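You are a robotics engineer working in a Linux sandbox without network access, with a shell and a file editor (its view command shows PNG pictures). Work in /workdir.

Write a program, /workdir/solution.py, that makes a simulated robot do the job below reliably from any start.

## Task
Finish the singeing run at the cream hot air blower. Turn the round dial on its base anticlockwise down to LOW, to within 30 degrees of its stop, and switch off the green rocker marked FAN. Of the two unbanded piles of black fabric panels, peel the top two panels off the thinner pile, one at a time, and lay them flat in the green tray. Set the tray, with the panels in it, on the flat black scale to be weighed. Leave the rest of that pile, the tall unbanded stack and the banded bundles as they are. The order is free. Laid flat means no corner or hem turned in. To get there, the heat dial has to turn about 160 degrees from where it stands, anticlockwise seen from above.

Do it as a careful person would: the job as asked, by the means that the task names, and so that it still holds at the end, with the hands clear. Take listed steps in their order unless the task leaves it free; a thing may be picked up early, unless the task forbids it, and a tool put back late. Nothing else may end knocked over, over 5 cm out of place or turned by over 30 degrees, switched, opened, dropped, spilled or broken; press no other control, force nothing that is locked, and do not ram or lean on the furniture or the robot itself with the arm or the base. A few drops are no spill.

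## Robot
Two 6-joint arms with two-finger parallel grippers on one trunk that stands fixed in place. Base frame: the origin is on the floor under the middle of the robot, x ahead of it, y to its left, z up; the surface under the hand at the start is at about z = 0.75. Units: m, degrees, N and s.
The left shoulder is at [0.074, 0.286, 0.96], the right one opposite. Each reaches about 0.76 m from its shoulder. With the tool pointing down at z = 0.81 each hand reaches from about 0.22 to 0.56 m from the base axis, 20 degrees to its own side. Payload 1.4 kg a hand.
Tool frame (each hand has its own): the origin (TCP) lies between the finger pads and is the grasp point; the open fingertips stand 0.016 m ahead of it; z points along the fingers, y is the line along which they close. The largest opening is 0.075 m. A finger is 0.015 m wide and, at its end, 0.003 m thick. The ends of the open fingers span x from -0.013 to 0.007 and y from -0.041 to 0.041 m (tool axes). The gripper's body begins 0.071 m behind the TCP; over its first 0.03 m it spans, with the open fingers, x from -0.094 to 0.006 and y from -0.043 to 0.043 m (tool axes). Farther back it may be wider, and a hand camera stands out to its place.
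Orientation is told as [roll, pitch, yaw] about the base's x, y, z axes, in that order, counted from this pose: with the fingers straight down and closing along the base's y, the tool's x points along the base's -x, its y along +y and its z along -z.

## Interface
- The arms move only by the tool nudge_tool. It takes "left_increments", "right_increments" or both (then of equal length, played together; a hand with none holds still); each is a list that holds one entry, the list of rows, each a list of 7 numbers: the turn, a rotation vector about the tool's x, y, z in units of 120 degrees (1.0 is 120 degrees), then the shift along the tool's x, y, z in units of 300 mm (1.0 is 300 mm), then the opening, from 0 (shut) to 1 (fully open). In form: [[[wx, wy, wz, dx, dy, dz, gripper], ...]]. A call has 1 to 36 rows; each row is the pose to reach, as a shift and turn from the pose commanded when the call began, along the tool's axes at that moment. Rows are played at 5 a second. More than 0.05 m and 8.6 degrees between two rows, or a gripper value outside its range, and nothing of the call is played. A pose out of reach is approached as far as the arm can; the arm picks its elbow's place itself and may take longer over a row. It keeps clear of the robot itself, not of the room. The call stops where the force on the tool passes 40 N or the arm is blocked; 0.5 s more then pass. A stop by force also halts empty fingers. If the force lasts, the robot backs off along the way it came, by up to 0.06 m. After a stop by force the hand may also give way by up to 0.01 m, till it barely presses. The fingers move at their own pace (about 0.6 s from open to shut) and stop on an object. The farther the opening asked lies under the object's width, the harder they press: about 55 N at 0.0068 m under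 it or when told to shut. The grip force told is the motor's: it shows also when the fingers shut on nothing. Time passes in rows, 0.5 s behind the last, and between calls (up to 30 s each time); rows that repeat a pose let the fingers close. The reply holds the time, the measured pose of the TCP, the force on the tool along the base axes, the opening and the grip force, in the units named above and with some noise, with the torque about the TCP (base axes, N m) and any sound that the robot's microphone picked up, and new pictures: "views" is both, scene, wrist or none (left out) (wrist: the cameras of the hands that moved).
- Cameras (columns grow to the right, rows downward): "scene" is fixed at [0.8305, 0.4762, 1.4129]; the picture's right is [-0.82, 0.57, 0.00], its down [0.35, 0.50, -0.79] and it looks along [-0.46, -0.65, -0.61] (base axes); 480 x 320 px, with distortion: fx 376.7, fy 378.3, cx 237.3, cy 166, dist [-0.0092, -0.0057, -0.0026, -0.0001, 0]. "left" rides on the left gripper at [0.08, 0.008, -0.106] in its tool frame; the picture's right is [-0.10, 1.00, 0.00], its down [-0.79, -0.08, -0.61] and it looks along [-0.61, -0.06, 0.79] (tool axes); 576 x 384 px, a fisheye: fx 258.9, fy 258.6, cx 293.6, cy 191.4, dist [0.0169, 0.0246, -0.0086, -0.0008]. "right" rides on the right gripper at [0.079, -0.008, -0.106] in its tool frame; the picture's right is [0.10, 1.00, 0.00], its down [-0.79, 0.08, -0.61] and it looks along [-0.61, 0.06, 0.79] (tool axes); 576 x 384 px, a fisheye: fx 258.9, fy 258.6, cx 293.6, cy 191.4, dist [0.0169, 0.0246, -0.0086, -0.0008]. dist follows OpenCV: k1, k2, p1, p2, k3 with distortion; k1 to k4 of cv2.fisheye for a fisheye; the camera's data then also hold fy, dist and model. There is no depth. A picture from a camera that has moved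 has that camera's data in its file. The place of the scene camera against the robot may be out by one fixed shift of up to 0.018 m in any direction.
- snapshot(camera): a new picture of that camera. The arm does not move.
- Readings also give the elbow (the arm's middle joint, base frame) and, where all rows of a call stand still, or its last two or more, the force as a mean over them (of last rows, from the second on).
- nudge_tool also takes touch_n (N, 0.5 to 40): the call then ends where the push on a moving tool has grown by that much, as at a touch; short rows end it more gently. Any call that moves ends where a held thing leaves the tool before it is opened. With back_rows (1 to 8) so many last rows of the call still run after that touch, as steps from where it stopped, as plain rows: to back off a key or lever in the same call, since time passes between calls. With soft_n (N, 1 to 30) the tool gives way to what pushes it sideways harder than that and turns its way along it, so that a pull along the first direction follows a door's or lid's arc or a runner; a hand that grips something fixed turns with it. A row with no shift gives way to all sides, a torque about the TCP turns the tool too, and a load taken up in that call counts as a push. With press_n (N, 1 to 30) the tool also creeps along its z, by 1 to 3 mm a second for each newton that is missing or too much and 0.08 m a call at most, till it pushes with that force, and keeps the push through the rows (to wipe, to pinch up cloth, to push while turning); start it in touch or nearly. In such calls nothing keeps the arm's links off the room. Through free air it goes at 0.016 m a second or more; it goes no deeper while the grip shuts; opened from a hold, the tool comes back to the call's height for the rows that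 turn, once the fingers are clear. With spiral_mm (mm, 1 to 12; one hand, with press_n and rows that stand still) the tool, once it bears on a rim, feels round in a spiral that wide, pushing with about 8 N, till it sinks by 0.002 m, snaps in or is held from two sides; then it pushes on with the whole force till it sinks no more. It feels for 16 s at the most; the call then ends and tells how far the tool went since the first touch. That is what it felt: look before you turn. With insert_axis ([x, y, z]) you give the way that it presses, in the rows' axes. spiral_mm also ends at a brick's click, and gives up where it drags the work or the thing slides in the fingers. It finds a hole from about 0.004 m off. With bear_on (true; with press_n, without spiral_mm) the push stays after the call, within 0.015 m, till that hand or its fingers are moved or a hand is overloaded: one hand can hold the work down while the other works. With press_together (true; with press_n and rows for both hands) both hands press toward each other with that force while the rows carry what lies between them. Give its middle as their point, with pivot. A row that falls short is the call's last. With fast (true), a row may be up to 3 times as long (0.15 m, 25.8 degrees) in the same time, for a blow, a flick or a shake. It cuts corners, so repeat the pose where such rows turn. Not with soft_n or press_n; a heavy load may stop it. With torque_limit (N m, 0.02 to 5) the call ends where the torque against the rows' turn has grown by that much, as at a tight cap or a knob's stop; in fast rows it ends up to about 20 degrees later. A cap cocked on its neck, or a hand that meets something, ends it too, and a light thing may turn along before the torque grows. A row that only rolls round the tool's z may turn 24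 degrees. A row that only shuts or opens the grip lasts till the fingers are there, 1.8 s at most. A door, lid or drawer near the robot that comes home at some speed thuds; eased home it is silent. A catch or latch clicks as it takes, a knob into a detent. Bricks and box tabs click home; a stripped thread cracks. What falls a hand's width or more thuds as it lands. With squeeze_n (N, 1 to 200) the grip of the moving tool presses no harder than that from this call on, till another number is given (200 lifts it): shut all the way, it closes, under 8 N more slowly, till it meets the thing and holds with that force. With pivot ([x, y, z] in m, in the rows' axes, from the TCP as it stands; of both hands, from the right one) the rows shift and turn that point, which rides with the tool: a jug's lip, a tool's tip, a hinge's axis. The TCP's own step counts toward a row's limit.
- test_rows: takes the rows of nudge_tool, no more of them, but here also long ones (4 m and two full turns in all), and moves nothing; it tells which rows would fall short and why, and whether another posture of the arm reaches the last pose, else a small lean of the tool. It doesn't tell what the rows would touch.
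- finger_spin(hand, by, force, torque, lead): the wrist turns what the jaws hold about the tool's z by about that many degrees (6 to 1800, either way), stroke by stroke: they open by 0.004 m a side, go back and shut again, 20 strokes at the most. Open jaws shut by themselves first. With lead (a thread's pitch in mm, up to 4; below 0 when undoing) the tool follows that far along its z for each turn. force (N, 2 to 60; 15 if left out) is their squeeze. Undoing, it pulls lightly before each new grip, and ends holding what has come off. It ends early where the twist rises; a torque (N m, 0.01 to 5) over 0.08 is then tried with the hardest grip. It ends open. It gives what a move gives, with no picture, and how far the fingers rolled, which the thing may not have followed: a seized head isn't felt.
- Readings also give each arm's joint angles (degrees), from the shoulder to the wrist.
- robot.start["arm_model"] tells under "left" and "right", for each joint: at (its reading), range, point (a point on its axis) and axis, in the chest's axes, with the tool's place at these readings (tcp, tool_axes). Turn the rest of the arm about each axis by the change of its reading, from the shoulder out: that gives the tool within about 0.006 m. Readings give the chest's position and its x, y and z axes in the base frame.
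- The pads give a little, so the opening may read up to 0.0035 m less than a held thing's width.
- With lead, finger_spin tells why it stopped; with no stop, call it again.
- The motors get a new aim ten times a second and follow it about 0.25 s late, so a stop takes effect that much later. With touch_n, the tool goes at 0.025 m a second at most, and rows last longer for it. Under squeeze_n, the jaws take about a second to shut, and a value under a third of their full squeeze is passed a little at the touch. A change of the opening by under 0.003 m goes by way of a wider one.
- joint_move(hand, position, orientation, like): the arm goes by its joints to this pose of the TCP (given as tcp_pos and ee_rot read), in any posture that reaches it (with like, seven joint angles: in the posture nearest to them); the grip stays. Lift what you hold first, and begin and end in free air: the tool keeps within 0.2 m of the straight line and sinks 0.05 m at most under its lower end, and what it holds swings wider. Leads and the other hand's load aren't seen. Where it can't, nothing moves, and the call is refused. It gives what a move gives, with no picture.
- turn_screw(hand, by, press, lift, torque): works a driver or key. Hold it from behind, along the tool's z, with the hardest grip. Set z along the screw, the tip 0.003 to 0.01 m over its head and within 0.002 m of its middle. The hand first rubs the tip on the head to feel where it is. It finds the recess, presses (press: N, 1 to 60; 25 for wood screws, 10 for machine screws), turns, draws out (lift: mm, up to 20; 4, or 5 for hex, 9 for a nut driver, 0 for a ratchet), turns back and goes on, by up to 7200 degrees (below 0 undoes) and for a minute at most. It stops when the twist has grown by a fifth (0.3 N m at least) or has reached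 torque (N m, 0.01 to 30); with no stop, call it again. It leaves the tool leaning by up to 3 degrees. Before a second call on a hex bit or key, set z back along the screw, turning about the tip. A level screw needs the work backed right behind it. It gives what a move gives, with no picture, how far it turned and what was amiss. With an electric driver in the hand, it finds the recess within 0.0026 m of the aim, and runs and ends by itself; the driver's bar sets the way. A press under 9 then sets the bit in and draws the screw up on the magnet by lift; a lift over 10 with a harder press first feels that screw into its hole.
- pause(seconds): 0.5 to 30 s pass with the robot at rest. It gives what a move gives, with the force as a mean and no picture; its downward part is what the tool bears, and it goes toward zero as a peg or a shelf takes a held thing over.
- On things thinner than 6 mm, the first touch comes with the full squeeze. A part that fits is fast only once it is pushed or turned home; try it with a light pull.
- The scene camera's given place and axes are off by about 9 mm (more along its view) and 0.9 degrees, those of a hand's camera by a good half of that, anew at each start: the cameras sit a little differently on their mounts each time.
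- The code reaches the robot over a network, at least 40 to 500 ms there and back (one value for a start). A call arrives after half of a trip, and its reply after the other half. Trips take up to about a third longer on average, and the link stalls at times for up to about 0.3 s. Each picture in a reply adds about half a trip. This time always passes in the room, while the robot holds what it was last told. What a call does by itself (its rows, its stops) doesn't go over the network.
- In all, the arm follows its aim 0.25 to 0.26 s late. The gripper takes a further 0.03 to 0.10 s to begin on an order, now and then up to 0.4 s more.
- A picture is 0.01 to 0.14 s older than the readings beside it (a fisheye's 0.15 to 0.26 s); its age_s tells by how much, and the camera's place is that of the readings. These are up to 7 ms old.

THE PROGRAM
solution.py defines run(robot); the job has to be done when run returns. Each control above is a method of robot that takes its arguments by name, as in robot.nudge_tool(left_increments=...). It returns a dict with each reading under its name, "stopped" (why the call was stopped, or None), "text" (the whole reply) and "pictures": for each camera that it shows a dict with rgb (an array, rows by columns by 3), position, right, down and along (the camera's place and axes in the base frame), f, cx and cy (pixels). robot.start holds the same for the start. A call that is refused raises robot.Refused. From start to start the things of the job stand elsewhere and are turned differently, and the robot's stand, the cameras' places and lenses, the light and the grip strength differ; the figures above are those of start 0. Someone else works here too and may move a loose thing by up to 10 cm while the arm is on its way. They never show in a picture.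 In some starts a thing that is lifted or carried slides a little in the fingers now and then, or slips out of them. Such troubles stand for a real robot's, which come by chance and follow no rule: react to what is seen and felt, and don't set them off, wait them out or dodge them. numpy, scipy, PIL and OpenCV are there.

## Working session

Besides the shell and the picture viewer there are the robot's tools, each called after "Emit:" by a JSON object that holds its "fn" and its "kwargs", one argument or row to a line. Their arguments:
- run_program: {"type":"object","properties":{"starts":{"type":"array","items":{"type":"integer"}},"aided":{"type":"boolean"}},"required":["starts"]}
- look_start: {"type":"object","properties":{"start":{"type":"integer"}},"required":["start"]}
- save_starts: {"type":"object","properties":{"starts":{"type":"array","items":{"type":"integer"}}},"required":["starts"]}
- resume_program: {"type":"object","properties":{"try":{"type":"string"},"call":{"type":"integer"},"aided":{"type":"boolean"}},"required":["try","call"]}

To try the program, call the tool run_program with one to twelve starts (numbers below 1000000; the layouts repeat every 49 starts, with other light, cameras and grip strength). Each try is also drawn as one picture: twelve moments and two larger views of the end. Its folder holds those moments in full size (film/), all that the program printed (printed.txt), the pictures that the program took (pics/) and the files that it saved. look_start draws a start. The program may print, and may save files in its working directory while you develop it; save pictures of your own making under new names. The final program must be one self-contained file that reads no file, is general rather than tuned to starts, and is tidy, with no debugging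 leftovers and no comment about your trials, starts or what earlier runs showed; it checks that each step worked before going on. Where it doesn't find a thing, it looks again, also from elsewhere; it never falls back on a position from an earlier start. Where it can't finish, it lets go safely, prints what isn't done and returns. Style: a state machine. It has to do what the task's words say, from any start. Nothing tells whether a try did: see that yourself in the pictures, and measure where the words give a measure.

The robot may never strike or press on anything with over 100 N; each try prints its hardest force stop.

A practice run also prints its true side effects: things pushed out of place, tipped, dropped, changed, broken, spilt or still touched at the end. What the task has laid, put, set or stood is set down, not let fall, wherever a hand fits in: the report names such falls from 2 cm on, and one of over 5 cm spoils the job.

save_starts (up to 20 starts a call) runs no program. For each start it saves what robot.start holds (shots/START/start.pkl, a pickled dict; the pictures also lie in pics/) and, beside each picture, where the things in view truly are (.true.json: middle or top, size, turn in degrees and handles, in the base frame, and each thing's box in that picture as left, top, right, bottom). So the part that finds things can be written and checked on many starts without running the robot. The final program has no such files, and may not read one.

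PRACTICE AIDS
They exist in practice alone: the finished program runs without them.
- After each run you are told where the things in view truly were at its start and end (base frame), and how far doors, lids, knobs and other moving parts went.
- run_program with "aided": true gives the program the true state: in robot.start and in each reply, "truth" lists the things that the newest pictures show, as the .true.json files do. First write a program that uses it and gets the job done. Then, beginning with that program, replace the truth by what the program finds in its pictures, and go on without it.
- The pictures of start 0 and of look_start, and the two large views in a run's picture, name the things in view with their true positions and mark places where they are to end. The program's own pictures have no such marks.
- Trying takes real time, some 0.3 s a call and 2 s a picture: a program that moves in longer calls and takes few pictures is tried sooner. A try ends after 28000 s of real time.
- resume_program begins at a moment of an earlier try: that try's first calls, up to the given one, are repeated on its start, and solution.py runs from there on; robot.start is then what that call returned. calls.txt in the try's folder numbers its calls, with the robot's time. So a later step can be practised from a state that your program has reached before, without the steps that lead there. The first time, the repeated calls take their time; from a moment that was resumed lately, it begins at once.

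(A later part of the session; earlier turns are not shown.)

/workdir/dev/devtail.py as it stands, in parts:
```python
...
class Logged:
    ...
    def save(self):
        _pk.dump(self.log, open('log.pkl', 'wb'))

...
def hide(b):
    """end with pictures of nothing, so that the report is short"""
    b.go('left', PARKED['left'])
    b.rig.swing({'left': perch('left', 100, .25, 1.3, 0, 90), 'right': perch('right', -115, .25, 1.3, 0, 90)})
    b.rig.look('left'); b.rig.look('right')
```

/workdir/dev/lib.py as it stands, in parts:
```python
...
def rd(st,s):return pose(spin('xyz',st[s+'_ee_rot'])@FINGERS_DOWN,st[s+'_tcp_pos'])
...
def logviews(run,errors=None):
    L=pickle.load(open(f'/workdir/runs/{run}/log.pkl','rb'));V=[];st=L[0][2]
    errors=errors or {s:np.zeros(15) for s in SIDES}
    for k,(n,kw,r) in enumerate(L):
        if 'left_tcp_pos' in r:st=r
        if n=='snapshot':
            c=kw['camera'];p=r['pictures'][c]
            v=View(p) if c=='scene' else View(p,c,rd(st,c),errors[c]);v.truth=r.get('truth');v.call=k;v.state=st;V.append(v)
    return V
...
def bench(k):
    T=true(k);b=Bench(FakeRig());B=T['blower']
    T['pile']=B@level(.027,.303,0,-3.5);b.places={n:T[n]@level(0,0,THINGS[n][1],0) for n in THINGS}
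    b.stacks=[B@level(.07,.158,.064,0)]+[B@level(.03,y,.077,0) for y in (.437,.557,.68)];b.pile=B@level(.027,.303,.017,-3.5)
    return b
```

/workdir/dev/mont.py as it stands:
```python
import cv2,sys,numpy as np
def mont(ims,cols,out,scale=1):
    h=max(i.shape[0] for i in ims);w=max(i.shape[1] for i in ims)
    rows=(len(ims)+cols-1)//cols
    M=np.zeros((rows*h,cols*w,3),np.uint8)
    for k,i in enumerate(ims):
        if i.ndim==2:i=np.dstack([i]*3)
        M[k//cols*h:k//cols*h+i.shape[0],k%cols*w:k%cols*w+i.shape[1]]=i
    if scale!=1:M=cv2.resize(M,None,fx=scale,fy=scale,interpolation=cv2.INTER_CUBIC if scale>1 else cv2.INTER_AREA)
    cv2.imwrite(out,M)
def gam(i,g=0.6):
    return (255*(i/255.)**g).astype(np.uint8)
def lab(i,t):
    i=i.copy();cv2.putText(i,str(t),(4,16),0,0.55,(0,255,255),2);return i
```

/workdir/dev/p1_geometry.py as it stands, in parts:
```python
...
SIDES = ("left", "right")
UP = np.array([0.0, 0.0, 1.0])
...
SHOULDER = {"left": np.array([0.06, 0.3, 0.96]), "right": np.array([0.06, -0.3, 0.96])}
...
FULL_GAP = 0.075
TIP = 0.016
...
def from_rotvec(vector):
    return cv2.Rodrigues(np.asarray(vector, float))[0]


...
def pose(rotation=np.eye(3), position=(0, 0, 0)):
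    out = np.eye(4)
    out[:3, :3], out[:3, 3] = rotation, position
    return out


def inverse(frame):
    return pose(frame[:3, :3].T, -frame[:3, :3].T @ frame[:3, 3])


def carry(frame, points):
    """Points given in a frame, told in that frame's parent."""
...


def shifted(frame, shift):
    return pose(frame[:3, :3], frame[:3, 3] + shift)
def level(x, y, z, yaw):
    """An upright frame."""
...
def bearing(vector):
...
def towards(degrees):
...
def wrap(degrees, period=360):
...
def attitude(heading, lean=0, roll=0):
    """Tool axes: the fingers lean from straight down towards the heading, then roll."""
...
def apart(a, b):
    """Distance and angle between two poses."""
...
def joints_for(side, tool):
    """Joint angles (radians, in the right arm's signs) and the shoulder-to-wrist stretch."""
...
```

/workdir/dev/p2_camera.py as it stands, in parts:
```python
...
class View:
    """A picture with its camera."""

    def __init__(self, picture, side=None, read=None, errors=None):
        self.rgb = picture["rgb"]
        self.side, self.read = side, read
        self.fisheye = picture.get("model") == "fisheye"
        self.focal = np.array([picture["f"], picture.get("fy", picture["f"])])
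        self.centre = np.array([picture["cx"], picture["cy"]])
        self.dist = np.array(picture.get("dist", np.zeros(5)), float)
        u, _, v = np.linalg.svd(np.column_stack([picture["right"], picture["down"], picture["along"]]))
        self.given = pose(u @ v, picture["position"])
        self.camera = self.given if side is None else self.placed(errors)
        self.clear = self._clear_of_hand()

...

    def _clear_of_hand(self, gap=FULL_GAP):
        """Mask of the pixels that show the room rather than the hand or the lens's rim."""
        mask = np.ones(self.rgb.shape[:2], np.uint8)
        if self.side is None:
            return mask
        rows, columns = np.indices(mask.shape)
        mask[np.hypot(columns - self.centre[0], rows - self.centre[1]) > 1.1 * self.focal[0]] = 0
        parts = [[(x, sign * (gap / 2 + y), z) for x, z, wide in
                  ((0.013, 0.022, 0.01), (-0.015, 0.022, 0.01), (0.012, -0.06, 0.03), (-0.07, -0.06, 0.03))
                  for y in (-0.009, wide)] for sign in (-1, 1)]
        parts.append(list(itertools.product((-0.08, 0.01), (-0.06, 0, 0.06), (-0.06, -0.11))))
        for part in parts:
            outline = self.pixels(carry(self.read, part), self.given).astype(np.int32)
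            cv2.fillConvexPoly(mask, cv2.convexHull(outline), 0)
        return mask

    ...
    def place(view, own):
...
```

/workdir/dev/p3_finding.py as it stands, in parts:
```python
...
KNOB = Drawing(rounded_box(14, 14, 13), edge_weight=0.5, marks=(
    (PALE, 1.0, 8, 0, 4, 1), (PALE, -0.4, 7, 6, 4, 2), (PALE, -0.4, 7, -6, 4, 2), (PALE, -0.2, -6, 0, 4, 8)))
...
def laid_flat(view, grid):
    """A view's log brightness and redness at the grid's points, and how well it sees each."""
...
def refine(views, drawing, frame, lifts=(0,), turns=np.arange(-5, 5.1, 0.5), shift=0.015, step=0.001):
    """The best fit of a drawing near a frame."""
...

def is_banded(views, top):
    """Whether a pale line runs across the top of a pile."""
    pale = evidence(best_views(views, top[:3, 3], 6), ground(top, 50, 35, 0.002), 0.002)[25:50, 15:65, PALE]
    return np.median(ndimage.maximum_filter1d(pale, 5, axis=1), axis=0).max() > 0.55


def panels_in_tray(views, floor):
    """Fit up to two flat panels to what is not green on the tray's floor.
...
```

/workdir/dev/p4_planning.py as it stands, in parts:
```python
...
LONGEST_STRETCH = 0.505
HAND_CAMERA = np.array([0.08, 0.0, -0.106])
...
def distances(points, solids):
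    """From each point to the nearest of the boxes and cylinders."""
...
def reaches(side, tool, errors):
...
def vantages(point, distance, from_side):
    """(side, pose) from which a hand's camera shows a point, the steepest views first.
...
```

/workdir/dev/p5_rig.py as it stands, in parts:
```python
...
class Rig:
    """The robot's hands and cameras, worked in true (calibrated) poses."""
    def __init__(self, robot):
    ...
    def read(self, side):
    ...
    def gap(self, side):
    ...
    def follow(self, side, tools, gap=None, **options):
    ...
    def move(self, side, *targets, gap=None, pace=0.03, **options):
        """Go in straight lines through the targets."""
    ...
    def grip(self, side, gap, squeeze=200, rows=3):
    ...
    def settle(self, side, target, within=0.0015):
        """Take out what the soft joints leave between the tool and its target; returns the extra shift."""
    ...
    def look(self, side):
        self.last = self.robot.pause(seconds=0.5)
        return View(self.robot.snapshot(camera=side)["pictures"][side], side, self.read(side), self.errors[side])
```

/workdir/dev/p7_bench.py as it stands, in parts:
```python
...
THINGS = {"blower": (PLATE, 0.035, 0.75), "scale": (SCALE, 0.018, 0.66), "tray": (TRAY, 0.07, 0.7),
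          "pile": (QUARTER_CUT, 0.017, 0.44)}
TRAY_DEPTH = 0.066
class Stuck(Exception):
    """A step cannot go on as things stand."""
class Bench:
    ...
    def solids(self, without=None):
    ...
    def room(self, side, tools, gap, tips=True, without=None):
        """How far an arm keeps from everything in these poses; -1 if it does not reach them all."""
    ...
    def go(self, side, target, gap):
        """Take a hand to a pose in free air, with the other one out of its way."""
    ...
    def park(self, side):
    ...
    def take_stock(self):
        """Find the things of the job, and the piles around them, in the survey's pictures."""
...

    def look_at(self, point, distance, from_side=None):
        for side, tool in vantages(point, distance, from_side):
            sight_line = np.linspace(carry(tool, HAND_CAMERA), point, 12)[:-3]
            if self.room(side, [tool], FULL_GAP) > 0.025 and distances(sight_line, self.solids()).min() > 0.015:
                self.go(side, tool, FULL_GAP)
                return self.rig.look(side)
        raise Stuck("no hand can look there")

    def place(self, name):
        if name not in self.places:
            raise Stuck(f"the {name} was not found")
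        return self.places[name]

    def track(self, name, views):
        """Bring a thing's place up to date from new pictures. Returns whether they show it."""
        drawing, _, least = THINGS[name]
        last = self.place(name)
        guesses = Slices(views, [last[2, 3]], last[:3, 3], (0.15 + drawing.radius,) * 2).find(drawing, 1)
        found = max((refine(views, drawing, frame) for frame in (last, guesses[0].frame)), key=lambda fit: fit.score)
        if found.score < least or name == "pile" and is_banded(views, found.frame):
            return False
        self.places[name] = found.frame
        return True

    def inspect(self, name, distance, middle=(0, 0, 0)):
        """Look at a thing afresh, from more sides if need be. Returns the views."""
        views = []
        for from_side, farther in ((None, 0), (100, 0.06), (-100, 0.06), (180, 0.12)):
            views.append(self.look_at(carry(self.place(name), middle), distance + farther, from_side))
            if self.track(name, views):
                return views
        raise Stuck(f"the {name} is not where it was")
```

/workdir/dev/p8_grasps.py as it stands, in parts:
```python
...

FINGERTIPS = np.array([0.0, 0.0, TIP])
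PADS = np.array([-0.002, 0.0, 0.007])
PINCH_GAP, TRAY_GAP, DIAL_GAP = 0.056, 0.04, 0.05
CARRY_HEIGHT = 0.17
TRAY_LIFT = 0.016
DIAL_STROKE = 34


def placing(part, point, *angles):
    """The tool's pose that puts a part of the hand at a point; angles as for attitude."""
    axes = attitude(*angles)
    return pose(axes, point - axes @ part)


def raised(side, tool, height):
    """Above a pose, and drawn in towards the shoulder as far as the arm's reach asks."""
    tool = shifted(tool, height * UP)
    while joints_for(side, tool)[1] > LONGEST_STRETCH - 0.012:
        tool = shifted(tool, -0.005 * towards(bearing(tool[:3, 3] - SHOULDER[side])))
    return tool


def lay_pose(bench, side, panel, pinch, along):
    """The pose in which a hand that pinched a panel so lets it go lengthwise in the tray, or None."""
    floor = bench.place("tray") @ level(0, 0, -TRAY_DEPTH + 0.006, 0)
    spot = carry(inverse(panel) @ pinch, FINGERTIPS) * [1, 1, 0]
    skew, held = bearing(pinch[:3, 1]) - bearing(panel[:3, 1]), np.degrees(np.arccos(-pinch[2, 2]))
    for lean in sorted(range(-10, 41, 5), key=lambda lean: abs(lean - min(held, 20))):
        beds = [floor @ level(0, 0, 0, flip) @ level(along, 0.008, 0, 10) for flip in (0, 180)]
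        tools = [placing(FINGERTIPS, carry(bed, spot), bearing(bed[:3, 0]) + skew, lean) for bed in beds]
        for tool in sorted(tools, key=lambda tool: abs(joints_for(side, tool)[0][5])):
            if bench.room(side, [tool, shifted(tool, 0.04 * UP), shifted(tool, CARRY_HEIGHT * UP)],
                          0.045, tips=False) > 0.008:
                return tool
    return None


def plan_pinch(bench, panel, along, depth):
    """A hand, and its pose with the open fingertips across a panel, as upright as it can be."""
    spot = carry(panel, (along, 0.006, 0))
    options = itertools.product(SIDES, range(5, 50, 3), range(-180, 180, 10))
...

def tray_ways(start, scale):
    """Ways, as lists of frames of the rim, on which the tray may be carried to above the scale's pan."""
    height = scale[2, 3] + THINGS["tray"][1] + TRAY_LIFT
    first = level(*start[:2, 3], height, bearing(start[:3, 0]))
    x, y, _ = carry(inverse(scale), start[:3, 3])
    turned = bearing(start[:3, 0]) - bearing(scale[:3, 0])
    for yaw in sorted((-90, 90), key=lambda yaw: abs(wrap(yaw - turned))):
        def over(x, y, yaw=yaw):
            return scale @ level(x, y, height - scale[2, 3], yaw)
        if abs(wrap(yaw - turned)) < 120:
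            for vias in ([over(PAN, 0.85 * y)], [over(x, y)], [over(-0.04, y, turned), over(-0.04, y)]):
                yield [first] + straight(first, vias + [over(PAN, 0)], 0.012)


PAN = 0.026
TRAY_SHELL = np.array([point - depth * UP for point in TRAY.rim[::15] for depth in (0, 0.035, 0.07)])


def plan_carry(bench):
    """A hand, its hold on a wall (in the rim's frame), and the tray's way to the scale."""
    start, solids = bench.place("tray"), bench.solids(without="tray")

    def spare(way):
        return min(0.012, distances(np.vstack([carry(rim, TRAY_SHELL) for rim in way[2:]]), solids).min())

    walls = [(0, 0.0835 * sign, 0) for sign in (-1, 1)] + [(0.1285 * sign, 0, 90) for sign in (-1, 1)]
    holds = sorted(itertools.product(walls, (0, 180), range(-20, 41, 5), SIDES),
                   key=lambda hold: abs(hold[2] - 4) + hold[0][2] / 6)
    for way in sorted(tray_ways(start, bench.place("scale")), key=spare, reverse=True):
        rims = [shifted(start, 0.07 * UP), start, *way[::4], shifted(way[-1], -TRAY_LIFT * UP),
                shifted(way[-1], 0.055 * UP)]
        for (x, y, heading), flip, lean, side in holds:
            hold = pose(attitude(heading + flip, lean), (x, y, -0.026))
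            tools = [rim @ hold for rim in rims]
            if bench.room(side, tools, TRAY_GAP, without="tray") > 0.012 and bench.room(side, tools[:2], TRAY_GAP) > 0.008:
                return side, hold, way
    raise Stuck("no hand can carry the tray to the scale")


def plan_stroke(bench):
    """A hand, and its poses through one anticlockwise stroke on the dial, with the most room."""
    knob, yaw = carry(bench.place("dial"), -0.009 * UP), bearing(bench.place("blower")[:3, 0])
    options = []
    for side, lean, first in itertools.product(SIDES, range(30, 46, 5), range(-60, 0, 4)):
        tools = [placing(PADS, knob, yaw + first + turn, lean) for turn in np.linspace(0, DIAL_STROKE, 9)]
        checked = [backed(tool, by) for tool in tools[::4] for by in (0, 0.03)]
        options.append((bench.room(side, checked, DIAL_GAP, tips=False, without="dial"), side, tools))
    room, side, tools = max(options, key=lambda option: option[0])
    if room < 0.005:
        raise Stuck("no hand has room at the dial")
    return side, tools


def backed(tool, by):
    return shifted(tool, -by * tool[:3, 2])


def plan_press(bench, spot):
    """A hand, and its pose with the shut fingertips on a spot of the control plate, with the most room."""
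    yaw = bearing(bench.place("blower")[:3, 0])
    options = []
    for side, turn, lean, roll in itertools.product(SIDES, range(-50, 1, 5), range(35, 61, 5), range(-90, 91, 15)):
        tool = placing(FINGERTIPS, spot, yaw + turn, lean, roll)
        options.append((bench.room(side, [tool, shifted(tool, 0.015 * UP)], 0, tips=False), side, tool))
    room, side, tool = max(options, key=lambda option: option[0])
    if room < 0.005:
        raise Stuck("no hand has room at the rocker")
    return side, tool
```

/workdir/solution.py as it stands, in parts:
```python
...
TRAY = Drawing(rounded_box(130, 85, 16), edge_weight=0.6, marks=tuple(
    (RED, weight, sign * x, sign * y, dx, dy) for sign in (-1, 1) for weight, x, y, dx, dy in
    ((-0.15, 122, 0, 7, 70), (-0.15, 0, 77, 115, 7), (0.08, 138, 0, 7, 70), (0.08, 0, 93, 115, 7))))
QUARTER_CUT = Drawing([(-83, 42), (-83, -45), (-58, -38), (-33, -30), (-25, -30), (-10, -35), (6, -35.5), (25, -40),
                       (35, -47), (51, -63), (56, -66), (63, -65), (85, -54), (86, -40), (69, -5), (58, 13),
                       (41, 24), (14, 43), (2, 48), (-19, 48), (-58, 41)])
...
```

```bash
cd /workdir/dev; python3 - <<'E'
import re
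s=open('p2_camera.py').read()
s=s.replace("def __init__(self, picture, side=None, read=None, errors=None):","def __init__(self, picture, side=None, read=None, errors=None, gap=FULL_GAP):")
s=s.replace("self.clear = self._clear_of_hand()","self.clear = self._clear_of_hand(gap)").replace("def _clear_of_hand(self, gap=FULL_GAP):","def _clear_of_hand(self, gap):")
open('p2_camera.py','w').write(s)
s=open('p5_rig.py').read()
s=s.replace("""        return View(self.robot.snapshot(camera=side)["pictures"][side], side, self.read(side), self.errors[side])""","""        picture = self.robot.snapshot(camera=side)["pictures"][side]
        return View(picture, side, self.read(side), self.errors[side], self.gap(side))""")
open('p5_rig.py','w').write(s)
s=open('lib.py').read()
s=s.replace("View(p,c,rd(st,c),errors[c]);v.truth","View(p,c,rd(st,c),errors[c],st[c+'_finger_gap']);v.truth")
open('lib.py','w').write(s)
s=open('p8_grasps.py').read()
a=s.index("FINGERTIPS = ");b=s.index("def tray_ways")
new='''FINGERTIPS = np.array([0.0, 0.0, TIP])
PADS = np.array([-0.002, 0.0, 0.007])
RELEASE_GAP, TRAY_GAP, DIAL_GAP = 0.045, 0.04, 0.05
CARRY_HEIGHT = 0.19
TRAY_LIFT = 0.016
TRAY_SHELL = np.array([point - depth * UP for point in TRAY.rim[::15] for depth in (0, 0.035, 0.07)])
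PAN = 0.026
DIAL_STROKE = 34

# A pinch on a panel: the hand, its pose and gap, and in the panel's frame the pinched spot, turned as the hand is.
Pinch = collections.namedtuple("Pinch", "side tool gap spot")


def placing(part, point, *angles):
    """The tool's pose that puts a part of the hand at a point; angles as for attitude."""
    axes = attitude(*angles)
    return pose(axes, point - axes @ part)


def outwards(side, tool):
    return towards(bearing(tool[:3, 3] - SHOULDER[side]))


def backed(tool, by):
    return shifted(tool, -by * tool[:3, 2])


def leaned(side, tool):
    """A pose tilted about its fingertips, as far as the arm's reach asks."""
    tips, tilt = carry(tool, FINGERTIPS), from_rotvec(np.cross(outwards(side, tool), UP) * np.radians(2))
    for _ in range(35):
        if joints_for(side, tool)[1] < LONGEST_STRETCH - 0.008:
            break
        axes = tilt @ tool[:3, :3]
        tool = pose(axes, tips - axes @ FINGERTIPS)
    return tool


def chord(along, skew):
    """The middle and the length of a line across a panel, in the panel's frame."""
    line = level(along, 0, 0, skew)
    rim = carry(inverse(line), QUARTER_CUT.rim)
    ends = rim[np.abs(rim[:, 0]) < 0.006, 1]
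    low, high = ends[ends < 0].max(), ends[ends > 0].min()
    return line @ level(0, (low + high) / 2, 0, 0), high - low


def plan_lay(bench, pinch):
    """The poses, from high up to the tray's floor, that trail a pinched panel in lengthwise; or None."""
    floor, side = bench.place("tray") @ level(0, 0, -TRAY_DEPTH, 0), pinch.side
    options = []
    for flip, along, lean in itertools.product((0, 180), (0, -0.02, 0.02), range(0, 41, 10)):
        bed = floor @ level(0, 0, 0, flip)
        spot = bed @ level(along, 0.008, 0.006, 10) @ pinch.spot
        tool = placing(FINGERTIPS, spot[:3, 3], bearing(spot[:3, 0]), lean)
        cost = apart(tool, leaned(side, tool))[1] + 0.3 * abs(lean - 15) + 500 * abs(along)
        options.append((cost, tool, (0.035 - along) * bed[:3, 0]))
    for _, tool, ahead in sorted(options, key=lambda option: option[0]):
        tools = [leaned(side, shifted(tool, shift)) for shift in (ahead + CARRY_HEIGHT * UP, ahead + 0.1 * UP, 0.04 * UP, 0)]
        if bench.room(side, tools, RELEASE_GAP, tips=False) > 0.009:
            return tools
    return None


def plan_pinch(bench, panel, best_along):
    """The most upright pinch across a panel, near a place along it, from which it can be laid in the tray."""
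    options = []
    for along, skew in itertools.product(np.arange(-0.055, 0.01, 0.01), range(-30, 41, 10)):
        spot, length = chord(along, skew)
        for side in SIDES:
            for lean in range(8, 49, 2):
                tool = placing(FINGERTIPS, carry(panel, spot[:3, 3]), bearing(panel[:3, 0]) + skew, lean)
                if bench.reaches(side, [tool, shifted(tool, 0.015 * UP)]):
                    cost = lean + 0.2 * abs(skew) + 400 * abs(along - best_along)
                    options.append((cost, Pinch(side, tool, min(0.07, length - 0.017), spot)))
                    break
    for _, pinch in sorted(options, key=lambda option: option[0]):
        if bench.room(pinch.side, [pinch.tool], pinch.gap, tips=False) > 0.012 and plan_lay(bench, pinch):
            return pinch
    raise Stuck("no hand can take the panel to the tray")


'''
s=s[:a]+new+s[b:]
s=s.replace('''PAN = 0.026
TRAY_SHELL = np.array([point - depth * UP for point in TRAY.rim[::15] for depth in (0, 0.035, 0.07)])


def plan_carry''','def plan_carry')
s=s.replace('''def backed(tool, by):
    return shifted(tool, -by * tool[:3, 2])


def plan_press''','def plan_press')
open('p8_grasps.py','w').write(s)
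E
cat > t11.py <<'E'
from lib import *
def desc(T):return '%4.0f/%3.0f/%3.0f'%(wrap(bearing(T[:3,1])-90),np.degrees(np.arcsin(-T[2,0])),np.degrees(np.arcsin(T[2,1])))
for k in range(49):
    b=bench(k);o=f'{k:2}';t=time.time()
    try:
        p=plan_pinch(b,b.places['pile'],-.025);L=plan_lay(b,p);o+=f' {p.side[0]} {desc(p.tool)} a{p.spot[0,3]:.3f} g{p.gap:.3f} r{b.room(p.side,[p.tool],p.gap,False):.3f} lay {desc(L[0])} {desc(L[-1])} r{b.room(p.side,L,.045,False):.3f}'
    except Stuck as e:o+=' '+str(e)
    print(o,f'{time.time()-t:.1f}s')
E
python3 t11.py
```

```text
 0 r    6/ 42/  0 a-0.026 g0.059 r0.015 lay   16/ 20/  0   16/ 20/  0 r0.021 0.5s
 1 l   -4/ 24/  0 a-0.055 g0.059 r0.013 lay -108/ 24/  7 -108/ 20/  0 r0.032 0.1s
 2 l   -4/ 22/  0 a-0.045 g0.057 r0.013 lay  -75/ 22/  1  -75/ 20/  0 r0.034 0.1s
 3 l   -4/ 22/  0 a-0.045 g0.057 r0.013 lay  -86/ 35/  9  -87/ 20/  0 r0.034 0.1s
 4 l   -4/ 18/  0 a-0.035 g0.057 r0.013 lay -105/ 13/  5 -105/ 10/  0 r0.027 0.1s
 5 l   -4/ 24/  0 a-0.055 g0.059 r0.013 lay  -81/ 20/  0  -81/ 20/  0 r0.032 0.1s
 6 l   -4/ 12/  0 a-0.025 g0.059 r0.014 lay  -82/ 10/  0  -82/ 10/  0 r0.025 0.1s
 7 l   -4/ 18/  0 a-0.035 g0.057 r0.013 lay  -83/ 34/  7  -84/ 20/  0 r0.029 0.1s
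 8 l   -4/ 12/  0 a-0.025 g0.059 r0.014 lay    7/ 10/  0    7/ 10/  0 r0.025 0.1s
 9 l   -4/ 18/  0 a-0.035 g0.057 r0.013 lay -104/ 21/ 13 -105/ 10/  0 r0.027 0.1s
10 l   -4/ 18/  0 a-0.035 g0.057 r0.013 lay  -87/ 30/  7  -88/ 20/  0 r0.029 0.1s
11 l   -4/ 22/  0 a-0.045 g0.057 r0.013 lay  -85/ 23/  9  -86/ 10/  0 r0.030 0.1s
12 l   -4/ 18/  0 a-0.035 g0.057 r0.013 lay  -94/ 17/  7  -94/ 10/  0 r0.027 0.1s
13 l   -4/ 16/  0 a-0.025 g0.059 r0.013 lay   13/ 20/  0   13/ 20/  0 r0.023 0.1s
14 l   -4/ 22/  0 a-0.045 g0.057 r0.013 lay  -83/ 48/  8  -84/ 32/  1 r0.026 0.1s
15 r  -48/  8/  0 a-0.025 g0.059 r0.014 lay  -16/ -0/  0  -16/ -0/  0 r0.015 0.1s
16 l   -4/ 16/  0 a-0.025 g0.059 r0.013 lay -108/ 26/  8 -108/ 20/  0 r0.023 0.1s
17 l   -4/ 12/  0 a-0.025 g0.059 r0.014 lay  -70/ 20/  0  -70/ 20/  0 r0.023 0.1s
18 l   -4/ 18/  0 a-0.035 g0.057 r0.013 lay  -59/ 32/  1  -59/ 20/  0 r0.029 0.1s
19 l    6/ 32/  0 a-0.026 g0.059 r0.014 lay  -73/ 51/  4  -73/ 40/  0 r0.014 0.2s
20 l   -4/ 22/  0 a-0.045 g0.057 r0.013 lay  -89/ 30/  7  -90/ 20/  0 r0.034 0.1s
21 l   -4/ 18/  0 a-0.035 g0.057 r0.013 lay  -84/ 37/  9  -85/ 22/  1 r0.028 0.1s
22 l   -4/ 22/  0 a-0.045 g0.057 r0.013 lay   12/ 10/  0   12/ 10/  0 r0.030 0.1s
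23 l   -4/ 18/  0 a-0.035 g0.057 r0.013 lay  -74/ 14/  2  -74/ 10/  0 r0.027 0.1s
24 l   -4/ 22/  0 a-0.045 g0.057 r0.013 lay  -85/ 20/  0  -85/ 20/  0 r0.034 0.1s
25 l   -4/ 18/  0 a-0.035 g0.057 r0.013 lay  -99/ 31/ 11 -100/ 20/  0 r0.029 0.1s
26 l   -4/ 22/  0 a-0.045 g0.057 r0.013 lay  -50/ 24/ -0  -50/ 20/  0 r0.034 0.1s
27 l    6/ 32/  0 a-0.026 g0.059 r0.014 lay  -68/ 33/  4  -68/ 20/  0 r0.021 0.2s
28 l    6/ 32/  0 a-0.026 g0.059 r0.014 lay  -67/ 37/  5  -68/ 20/  0 r0.021 0.2s
29 l   -4/ 16/  0 a-0.025 g0.059 r0.013 lay  -88/ 21/  8  -89/ 10/  0 r0.025 0.1s
30 l   42/  8/  0 a-0.025 g0.059 r0.014 lay  -14/ 20/  0  -14/ 20/  0 r0.023 0.1s
31 l   -4/ 16/  0 a-0.025 g0.059 r0.013 lay  -86/ 10/  0  -86/ 10/  0 r0.025 0.1s
32 l    6/ 38/  0 a-0.026 g0.059 r0.014 lay  -56/ 48/ -1  -56/ 30/  0 r0.015 0.2s
33 l   -4/ 16/  0 a-0.025 g0.059 r0.013 lay  -93/ 33/  9  -94/ 20/  0 r0.023 0.1s
34 l   -4/ 22/  0 a-0.045 g0.057 r0.013 lay   19/ 12/ -6   19/ 10/  0 r0.022 0.1s
35 l   -4/ 18/  0 a-0.035 g0.057 r0.013 lay  -67/ 36/  3  -67/ 20/  0 r0.029 0.1s
36 l   -4/ 18/  0 a-0.035 g0.057 r0.013 lay  -81/ 23/  2  -81/ 20/  0 r0.029 0.1s
37 l   -4/ 18/  0 a-0.035 g0.057 r0.013 lay  -86/ 32/  6  -87/ 20/  0 r0.029 0.1s
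38 l   -4/ 16/  0 a-0.025 g0.059 r0.013 lay  -67/ 20/  0  -67/ 20/  0 r0.023 0.1s
39 l   -4/ 24/  0 a-0.055 g0.059 r0.013 lay  -93/ 21/  2  -93/ 20/  0 r0.032 0.1s
40 l   -4/ 22/  0 a-0.045 g0.057 r0.013 lay -103/ 28/  9 -104/ 20/  0 r0.034 0.1s
41 l   -4/ 18/  0 a-0.035 g0.057 r0.013 lay  -85/ 26/  9  -86/ 10/  0 r0.027 0.1s
42 l   26/ 36/  0 a-0.038 g0.060 r0.020 lay   36/ 21/ -6   36/ 20/  0 r0.017 0.2s
43 l   -4/ 12/  0 a-0.025 g0.059 r0.014 lay  -78/ 20/  0  -78/ 20/  0 r0.023 0.1s
44 l   -4/ 18/  0 a-0.035 g0.057 r0.013 lay  -81/ 25/  9  -82/ 10/  0 r0.027 0.1s
45 l   -4/ 18/  0 a-0.035 g0.057 r0.013 lay  -89/ 13/  2  -89/ 10/  0 r0.027 0.1s
46 l   -4/ 16/  0 a-0.025 g0.059 r0.013 lay  -58/ 26/  1  -58/ 10/  0 r0.025 0.1s
47 l   -4/ 16/  0 a-0.025 g0.059 r0.013 lay  -79/ 20/  0  -79/ 20/  0 r0.023 0.1s
48 l   -4/ 18/  0 a-0.035 g0.057 r0.013 lay  -90/ 19/  7  -91/ 10/  0 r0.027 0.1s
```

```bash
cd /workdir/dev; python3 - <<'E'
s=open('p8_grasps.py').read()
s=s.replace("if bench.room(pinch.side, [pinch.tool], pinch.gap, tips=False) > 0.012 and plan_lay(bench, pinch):","if bench.room(pinch.side, [pinch.tool], pinch.gap, False, \"pile\") > 0.011 and plan_lay(bench, pinch):")
open('p8_grasps.py','w').write(s)
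s=open('p3_finding.py').read()
s=s.replace('''def is_banded(''','''def share_seen(views, drawing, frame):
    """The part of a thing's outline that the views show."""
    return np.mean(sum(laid_flat(view, carry(frame, drawing.rim)[None])[2] for view in views) > 0.1)


def is_banded(''')
open('p3_finding.py','w').write(s)
s=open('p7_bench.py').read()
a=s.index("    def look_at(");b=s.index("    def place(")
s=s[:a]+'''    def look_at(self, point, distance, from_side=None):
        for side, tool in vantages(point, distance, from_side):
            sight_line = np.linspace(carry(tool, HAND_CAMERA), point, 12)[:-3]
            if (self.rig.opening[side] > 0 and self.room(side, [tool], FULL_GAP) > 0.025
                    and distances(sight_line, self.solids()).min() > 0.015):
                self.go(side, tool, FULL_GAP)
                return self.rig.look(side)
        raise Stuck("no free hand can look there")

'''+s[b:]
a=s.index("        found = max((refine(");b=s.index("    def inspect(")
s=s[:a]+'''        stayed, moved = (refine(views, drawing, frame) for frame in (last, guesses[0].frame))
        found = moved if moved.score > stayed.score + 0.03 else stayed
        if (found.score < least * max(0.4, share_seen(views, drawing, found.frame))
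                or name == "pile" and is_banded(views, found.frame)):
            return False
        self.places[name] = found.frame
        return True

    def confirm(self, name, side):
        """Whether a hand, from where it is, sees a thing still in its place."""
        last = self.place(name)
        if not self.track(name, [self.rig.look(side)]):
            return False
        distance, angle = apart(last, self.place(name))
        return distance < 0.015 and angle < 6

'''+s[b:]
open('p7_bench.py','w').write(s)
E
cat > p9_job.py <<'E'


# ----------------------------------------------------------------------------
# The job, as a state machine
# ----------------------------------------------------------------------------

PANELS = 2
ONE_PANEL = (0.001, 0.0042)
TRAY_WALL = (0.0008, 0.007)
KNOB_WIDTH = (0.02, 0.037)
LOW_STOP = 110

# For each state: the part of the job it serves, how often it may be entered, and the state after each outcome.
State = collections.namedtuple("State", "part visits after")
STATES = {
    "survey": State("survey", 3, {"found": "check_panels", "missing": "survey"}),
    "check_panels": State("panels", 12, {"too few": "peel", "crooked": "straighten", "flat": "check_tray"}),
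    "peel": State("panels", 14, {"held": "lay", "missed": "peel"}),
    "straighten": State("panels", 4, {"held": "lay", "missed": "check_panels"}),
    "lay": State("panels", 10, {"laid": "check_panels", "moved": "lay", "lost": "check_panels"}),
    "check_tray": State("tray", 7, {"off": "carry_tray", "on": "check_dial"}),
    "carry_tray": State("tray", 6, {"set": "check_tray", "moved": "check_tray"}),
    "check_dial": State("dial", 5, {"high": "turn_dial", "low": "check_fan"}),
    "turn_dial": State("dial", 4, {"turned": "check_dial"}),
    "check_fan": State("fan", 5, {"on": "press_fan", "off": "finished"}),
    "press_fan": State("fan", 4, {"pressed": "check_fan"}),
}
# For each part: where it starts again after trouble, where the job goes on if it is given up, and what is then not done.
Part = collections.namedtuple("Part", "first following undone")
PARTS = {
    "survey": Part("survey", "check_panels", "finding all the things of the job"),
    "panels": Part("check_panels", "check_tray", "laying two panels flat in the tray"),
    "tray": Part("check_tray", "check_dial", "setting the tray on the scale"),
    "dial": Part("check_dial", "check_fan", "turning the dial down to LOW"),
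    "fan": Part("check_fan", "finished", "switching the fan off"),
}


def within(value, bounds):
    return bounds[0] < value < bounds[1]


class Job:
    def __init__(self, robot):
        self.rig = Rig(robot)
        self.bench = Bench(self.rig)
        self.troubles = (Stuck, robot.Refused)
        self.visits = collections.Counter()
        self.laid = 0
        self.pinch, self.depth = None, 0.03
        self.dial_to_go = 0

    def run(self):
        state = "survey"
        while state != "finished":
            part = PARTS[STATES[state].part]
            self.visits[state] += 1
            if self.visits[state] > STATES[state].visits:
                print(f"Not done: {part.undone}.")
                self.let_go()
                state = part.following
                continue
            try:
                state = STATES[state].after[getattr(self, state)()]
            except self.troubles as trouble:
                print(f"Trouble in {state}: {trouble}")
                self.let_go()
                state = part.first
        self.let_go()

    def let_go(self):
        """Open both hands and take them clear of the work."""
        for side in SIDES:
            try:
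                if self.rig.opening[side] == 0:
                    self.rig.grip(side, self.rig.gap(side) + 0.02)
                self.bench.park(side)
            except self.troubles as trouble:
                print(f"Not done: taking the {side} hand clear ({trouble}).")

    def survey(self):
        self.bench.survey()
        self.bench.take_stock()
        return "found" if all(name in self.bench.places for name in THINGS) else "missing"

    # The panels

    def check_panels(self):
        views = self.bench.inspect("tray", 0.25)
        frames, mismatch = panels_in_tray(views, self.bench.place("tray") @ level(0, 0, -TRAY_DEPTH, 0))
        print("in tray", len(frames), mismatch)
        return "too few" if self.laid < PANELS else "flat"

    def peel(self):
        self.bench.inspect("pile", 0.22)
        return self._pinch_up(self.bench.place("pile"))

    def _pinch_up(self, panel):
        """Press the open fingertips on a panel, gather a fold and lift it; the gap tells how many plies it has."""
        rig = self.rig
        side, tool, gap, _ = self.pinch = plan_pinch(self.bench, panel, -0.025)
        near = shifted(tool, 0.012 * UP)
        self.bench.go(side, leaned(side, shifted(tool, 0.04 * UP)), gap)
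        rig.move(side, near, pace=0.012)
        extra = rig.settle(side, near)
        give = (0.2 + 0.4 * tool[:3, 2] @ outwards(side, tool)) * outwards(side, tool)
        touch = shifted(tool, extra)
        rig.move(side, touch, shifted(touch, -self.depth * (UP + give)), pace=0.008)
        rig.grip(side, 0, squeeze=25, rows=2)
        rig.move(side, touch, shifted(near, extra), pace=0.012)
        rig.grip(side, 0, squeeze=25, rows=1)
        if within(rig.gap(side), ONE_PANEL):
            rig.move(side, *(leaned(side, shifted(tool, height * (UP - 0.3 * outwards(side, tool))))
                             for height in (0.05, CARRY_HEIGHT)), pace=0.015)
            return "held"
        self.depth = np.clip(self.depth + (0.008 if rig.gap(side) <= ONE_PANEL[0] else -0.008), 0.014, 0.05)
        rig.move(side, touch, pace=0.008)
        rig.grip(side, gap, rows=1)
        rig.move(side, leaned(side, shifted(tool, 0.04 * UP)))
        return "missed"

    def lay(self):
        rig, side = self.rig, self.pinch.side
        tools = plan_lay(self.bench, self.pinch)
        self.bench.go(side, tools[0], 0)
        if not self.bench.confirm("tray", side):
            self.bench.inspect("tray", 0.25)
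            return "moved"
        if rig.gap(side) <= ONE_PANEL[0]:
            return "lost"
        tools = plan_lay(self.bench, self.pinch)
        rig.move(side, *tools[:-1], pace=0.015)
        extra = rig.settle(side, tools[-2], 0.003)
        rig.move(side, shifted(tools[-1], extra), pace=0.008)
        rig.grip(side, RELEASE_GAP, rows=2)
        self.laid += 1
        rig.move(side, *tools[-2:0:-1], pace=0.02)
        return "laid"

    # The tray

    def check_tray(self):
        self.bench.inspect("tray", 0.25)
        x, y, z = carry(inverse(self.bench.place("scale")), self.bench.place("tray")[:3, 3])
        return "on" if np.hypot(x - PAN, y) < 0.02 else "off"

    def carry_tray(self):
        rig, bench = self.rig, self.bench
        side, hold, way = plan_carry(bench)
        bench.go(side, leaned(side, shifted(bench.place("tray") @ hold, 0.09 * UP)), TRAY_GAP)
        if not bench.confirm("tray", side):
            return "moved"
        grasp = bench.place("tray") @ hold
        rig.move(side, shifted(grasp, 0.05 * UP), grasp, pace=0.015)
        rig.settle(side, grasp, 0.003)
        rig.grip(side, 0)
        if not within(rig.gap(side), TRAY_WALL):
            raise Stuck("the fingers did not find the tray's wall")
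        rig.move(side, way[0] @ hold, pace=0.008)
        extra = rig.settle(side, way[0] @ hold, 0.003)
        rig.look(side)
        for first in range(0, len(way), 10):
            rims = way[first:first + 10]
            if not rig.follow(side, [shifted(rim @ hold, extra) for rim in rims]):
                raise Stuck("the tray did not get to the scale")
            extra = rig.settle(side, rims[-1] @ hold, 0.004)
        rig.look(side)
        down = shifted(way[-1], -TRAY_LIFT * UP)
        rig.move(side, shifted(down @ hold, -0.003 * UP), pace=0.004)
        bench.places["tray"] = down
        rig.grip(side, TRAY_GAP, rows=2)
        rig.move(side, shifted(down @ hold, 0.07 * UP), pace=0.015)
        return "set"

    # The blower

    def check_dial(self):
        views = self.bench.inspect("blower", 0.2, (0.03, 0, 0))
        top = self.bench.places["dial"] = self.bench.place("blower") @ level(0, 0, 0.02, 0)
        knob = refine(views, KNOB, top, turns=range(-180, 180, 3), shift=0.005, step=0.0005)
        self.dial_to_go = (LOW_STOP - bearing((inverse(top) @ knob.frame)[:3, 0]) + 40) % 360 - 40
        print("dial", knob.score, self.dial_to_go)
        return "low" if self.dial_to_go < 20 else "high"

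    def turn_dial(self):
        rig = self.rig
        side, tools = plan_stroke(self.bench)
        strokes = int(np.ceil((self.dial_to_go - 8) / DIAL_STROKE))
        tools = tools[:1 + round((self.dial_to_go - 8) / strokes)]
        self.bench.go(side, backed(tools[0], 0.03), DIAL_GAP)
        extra = rig.settle(side, backed(tools[0], 0.03))
        rig.move(side, shifted(tools[0], extra), pace=0.012)
        for stroke in range(strokes):
            if stroke:
                rig.follow(side, [shifted(tool, extra) for tool in tools[::6][::-1]])
            extra = rig.settle(side, tools[0])
            rig.grip(side, 0, squeeze=20)
            if not within(rig.gap(side), KNOB_WIDTH):
                raise Stuck("the fingers did not find the dial")
            rig.follow(side, [shifted(tool, extra) for tool in tools[::-5][::-1]])
            rig.grip(side, DIAL_GAP, rows=1)
        rig.move(side, backed(tools[-1], 0.03))
        return "turned"

    def check_fan(self):
        self.bench.inspect("blower", 0.2, (0.07, 0, 0))
        return "on" if not self.visits["press_fan"] else "off"

    def press_fan(self):
        rig = self.rig
        side, tool = plan_press(self.bench, carry(self.bench.place("blower"), (0.086, 0.024, 0.008)))
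        self.bench.go(side, shifted(tool, 0.025 * UP), 0)
        rig.move(side, shifted(tool, 0.008 * UP), pace=0.008)
        touch = shifted(tool, rig.settle(side, shifted(tool, 0.008 * UP)))
        back = -outwards(side, tool)
        rig.move(side, touch, pace=0.005)
        rig.move(side, shifted(touch, 0.006 * back - 0.01 * UP), pace=0.005)
        rig.move(side, shifted(touch, 0.012 * back - 0.02 * UP), pace=0.005)
        rig.move(side, shifted(touch, 0.024 * back - 0.02 * UP), pace=0.005)
        rig.move(side, shifted(touch, 0.012 * back + 0.025 * UP), pace=0.012)
        rig.grip(side, 0.02, rows=1)
        return "pressed"


def run(robot):
    Job(robot).run()
E
python3 - <<'E'
s=open('/workdir/dev/p8_grasps.py').read()
s=s.replace('''        tools = [placing(PADS, knob, yaw + first + turn, lean) for turn in np.linspace(0, DIAL_STROKE, 9)]
        checked = [backed(tool, by) for tool in tools[::4] for by in (0, 0.03)]''','''        tools = [placing(PADS, knob, yaw + first + turn, lean) for turn in range(DIAL_STROKE + 1)]
        checked = [backed(tool, by) for tool in tools[::DIAL_STROKE // 2] for by in (0, 0.03)]''').replace("and its poses through one anticlockwise stroke","and its pose at each degree of one anticlockwise stroke")
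open('/workdir/dev/p8_grasps.py','w').write(s)
E
python3 - <<'E'
import pickle
L=pickle.load(open('/workdir/runs/014_start24/log.pkl','rb'))
seen={}
for n,kw,r in L:
    for t in r.get('truth',[]):seen[t['name']]=t
for t in seen.values():print(str(t)[:420])
E
```

```text
{'name': 'heat dial', 'centre': [0.618, -0.19, 0.797], 'handles': [[0.618, -0.19, 0.801]], 'moves': 'turns', 'axis': [0.0, 0.0, -1.0], 'pivot': [0.618, -0.19, 0.785], 'now': -97.7, 'shut_open': [-110.0, 110.0]}
{'name': 'black quarter panel', 'centre': [0.652, 0.101, 0.765], 'corners': [[0.711, 0.121, 0.765], [0.568, 0.146, 0.765], [0.564, 0.062, 0.765], [0.737, 0.058, 0.765]], 'top_z': 0.765, 'own_corners': [[0.568, 0.146, 0.765], [0.564, 0.062, 0.765], [0.737, 0.058, 0.765], [0.711, 0.121, 0.765]], 'lies_open': 1.0}
{'name': 'done tray', 'top': [0.391, -0.01, 0.754], 'size': [0.254, 0.164], 'yaw': 85.0}
{'name': 'green tray', 'centre': [0.391, -0.01, 0.785], 'size': [0.26, 0.17, 0.07], 'yaw': 85.0, 'tilt': 0, 'foot_top_z': [0.75, 0.82]}
{'name': 'kitchen scale pan', 'top': [0.438, 0.25, 0.768], 'size': [0.146, 0.14], 'yaw': -90.0}
{'name': 'fan switch', 'centre': [0.713, -0.166, 0.788], 'handles': [[0.721, -0.166, 0.791]], 'moves': 'turns', 'axis': [0.0, 1.0, 0.0], 'pivot': [0.712, -0.166, 0.786], 'now': 12.0, 'shut_open': [-12.0, 12.0]}
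{'name': 'kitchen scale tare button', 'centre': [0.334, 0.195, 0.769], 'handles': [[0.334, 0.195, 0.771]], 'moves': 'slides', 'axis': [0.0, 0.0, -1.0], 'now': -0.0, 'shut_open': [0.0, 0.002]}
{'name': 'kitchen scale', 'centre': [0.42, 0.25, 0.759], 'size': [0.17, 0.22, 0.018], 'yaw': -90.0, 'tilt': 0, 'foot_top_z': [0.75, 0.768]}
{'name': 'bag of panels', 'centre': [0.456, -0.729, 0.785], 'corners': [[0.5, -0.781, 0.794], [0.483, -0.641, 0.779], [0.391, -0.685, 0.766], [0.414, -0.797, 0.781]], 'top_z': 0.828}
{'name': 'banded black bundle', 'centre': [0.65, 0.247, 0.788], 'size': [0.11, 0.173, 0.077], 'yaw': -90.0, 'tilt': 0, 'foot_top_z': [0.75, 0.827]}
{'name': 'empty plastic bag', 'centre': [0.265, -0.65, 0.636], 'corners': [[0.294, -0.583, 0.564], [0.243, -0.588, 0.563], [0.244, -0.714, 0.563], [0.289, -0.716, 0.563]], 'top_z': 0.694, 'own_corners': [[0.243, -0.588, 0.563], [0.244, -0.714, 0.563], [0.289, -0.716, 0.563], [0.294, -0.583, 0.564]], 'lies_open': 0.24}
{'name': 'blower head', 'centre': [0.769, -0.274, 1.063], 'handles': [[0.81, -0.368, 1.102]], 'moves': 'turns', 'axis': [-0.92, -0.38, 0.0], 'pivot': [0.793, -0.394, 1.074], 'now': 0.1, 'shut_open': [-12.0, 20.0]}
{'name': 'rubber band', 'centre': [0.562, -0.657, 0.751], 'corners': [[0.583, -0.647, 0.751], [0.553, -0.635, 0.751], [0.541, -0.665, 0.751], [0.572, -0.677, 0.751]], 'top_z': 0.753}
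{'name': 'hot air blower', 'centre': [0.683, -0.268, 0.91], 'size': [0.293, 0.26, 0.32], 'yaw': -90.0, 'tilt': 0, 'foot_top_z': [0.75, 1.07]}
{'name': 'banded black panel', 'centre': [0.65, 0.364, 0.814], 'corners': [[0.707, 0.388, 0.814], [0.563, 0.404, 0.813], [0.563, 0.321, 0.813], [0.736, 0.326, 0.814]], 'top_z': 0.814, 'own_corners': [[0.563, 0.404, 0.813], [0.563, 0.321, 0.813], [0.736, 0.326, 0.814], [0.707, 0.388, 0.814]], 'lies_open': 1.0}
{'name': 'white rubber band', 'centre': [0.605, 0.373, 0.786], 'corners': [[0.607, 0.329, 0.77], [0.604, 0.417, 0.758], [0.602, 0.415, 0.808], [0.607, 0.329, 0.762]], 'top_z': 0.825}
{'name': 'plastic template', 'centre': [0.415, 0.708, 0.751], 'size': [0.034, 0.12, 0.002], 'yaw': -90.0, 'tilt': 0, 'foot_top_z': [0.75, 0.752]}
{'name': 'heater switch', 'centre': [0.711, -0.212, 0.788], 'handles': [[0.718, -0.212, 0.794]], 'moves': 'turns', 'axis': [0.0, 1.0, 0.0], 'pivot': [0.712, -0.212, 0.786], 'now': -12.0, 'shut_open': [-12.0, 12.0]}
{'name': 'black collar panel', 'centre': [0.697, -0.032, 0.803], 'corners': [[0.759, 0.009, 0.803], [0.611, 0.02, 0.803], [0.605, -0.074, 0.803], [0.753, -0.086, 0.803]], 'top_z': 0.803, 'own_corners': [[0.611, 0.02, 0.803], [0.605, -0.074, 0.803], [0.753, -0.086, 0.803], [0.759, 0.009, 0.803]], 'lies_open': 1.0}
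```

```bash
cd /workdir/dev; cat > ex9.py <<'E'
class DevJob(Job):
    def __getattribute__(self, name):
        f = object.__getattribute__(self, name)
        if name not in STATES: return f
        def wrapped():
            r = self.rig.robot; r.marks.append((len(r.log), name)); print(f'>> {name} #{len(r.log)} t={self.rig.last["time_s"]}')
            _pk.dump((dict(self.rig.errors), dict(self.bench.places), self.bench.stacks, {k: v for k, v in vars(self).items() if k not in ('rig', 'bench', 'troubles', 'pinch')}, self.pinch and tuple(self.pinch), dict(self.rig.aim), dict(self.rig.opening)), open(f'state{len(r.log) - 1}.pkl', 'wb'))
            out = f(); print('   ->', out); _sys.stdout.flush()
            return out
        return wrapped
def run(robot):
    r = Logged(robot); r.marks = []
    _sys.stdout = open('out.txt', 'w')
    j = DevJob(r)
    try: j.run(); hide(j.bench)
    finally:
        r.save(); _pk.dump(j.rig.errors, open('errors.pkl', 'wb')); _pk.dump(r.marks, open('marks.pkl', 'wb')); _sys.stdout.flush()
E
sed -i "s/    b.go('left', PARKED\['left'\])/    b.go('left', PARKED['left'], FULL_GAP)/" devtail.py
cat p[1-9]_*.py devtail.py ex9.py > ../solution.py; python3 -c "import ast;ast.parse(open('/workdir/solution.py').read())"; ls ../runs/014_start24
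```

```text
calls.txt
errors.pkl
film
film.png
log.pkl
out.txt
pics
printed.txt
solution.py
```

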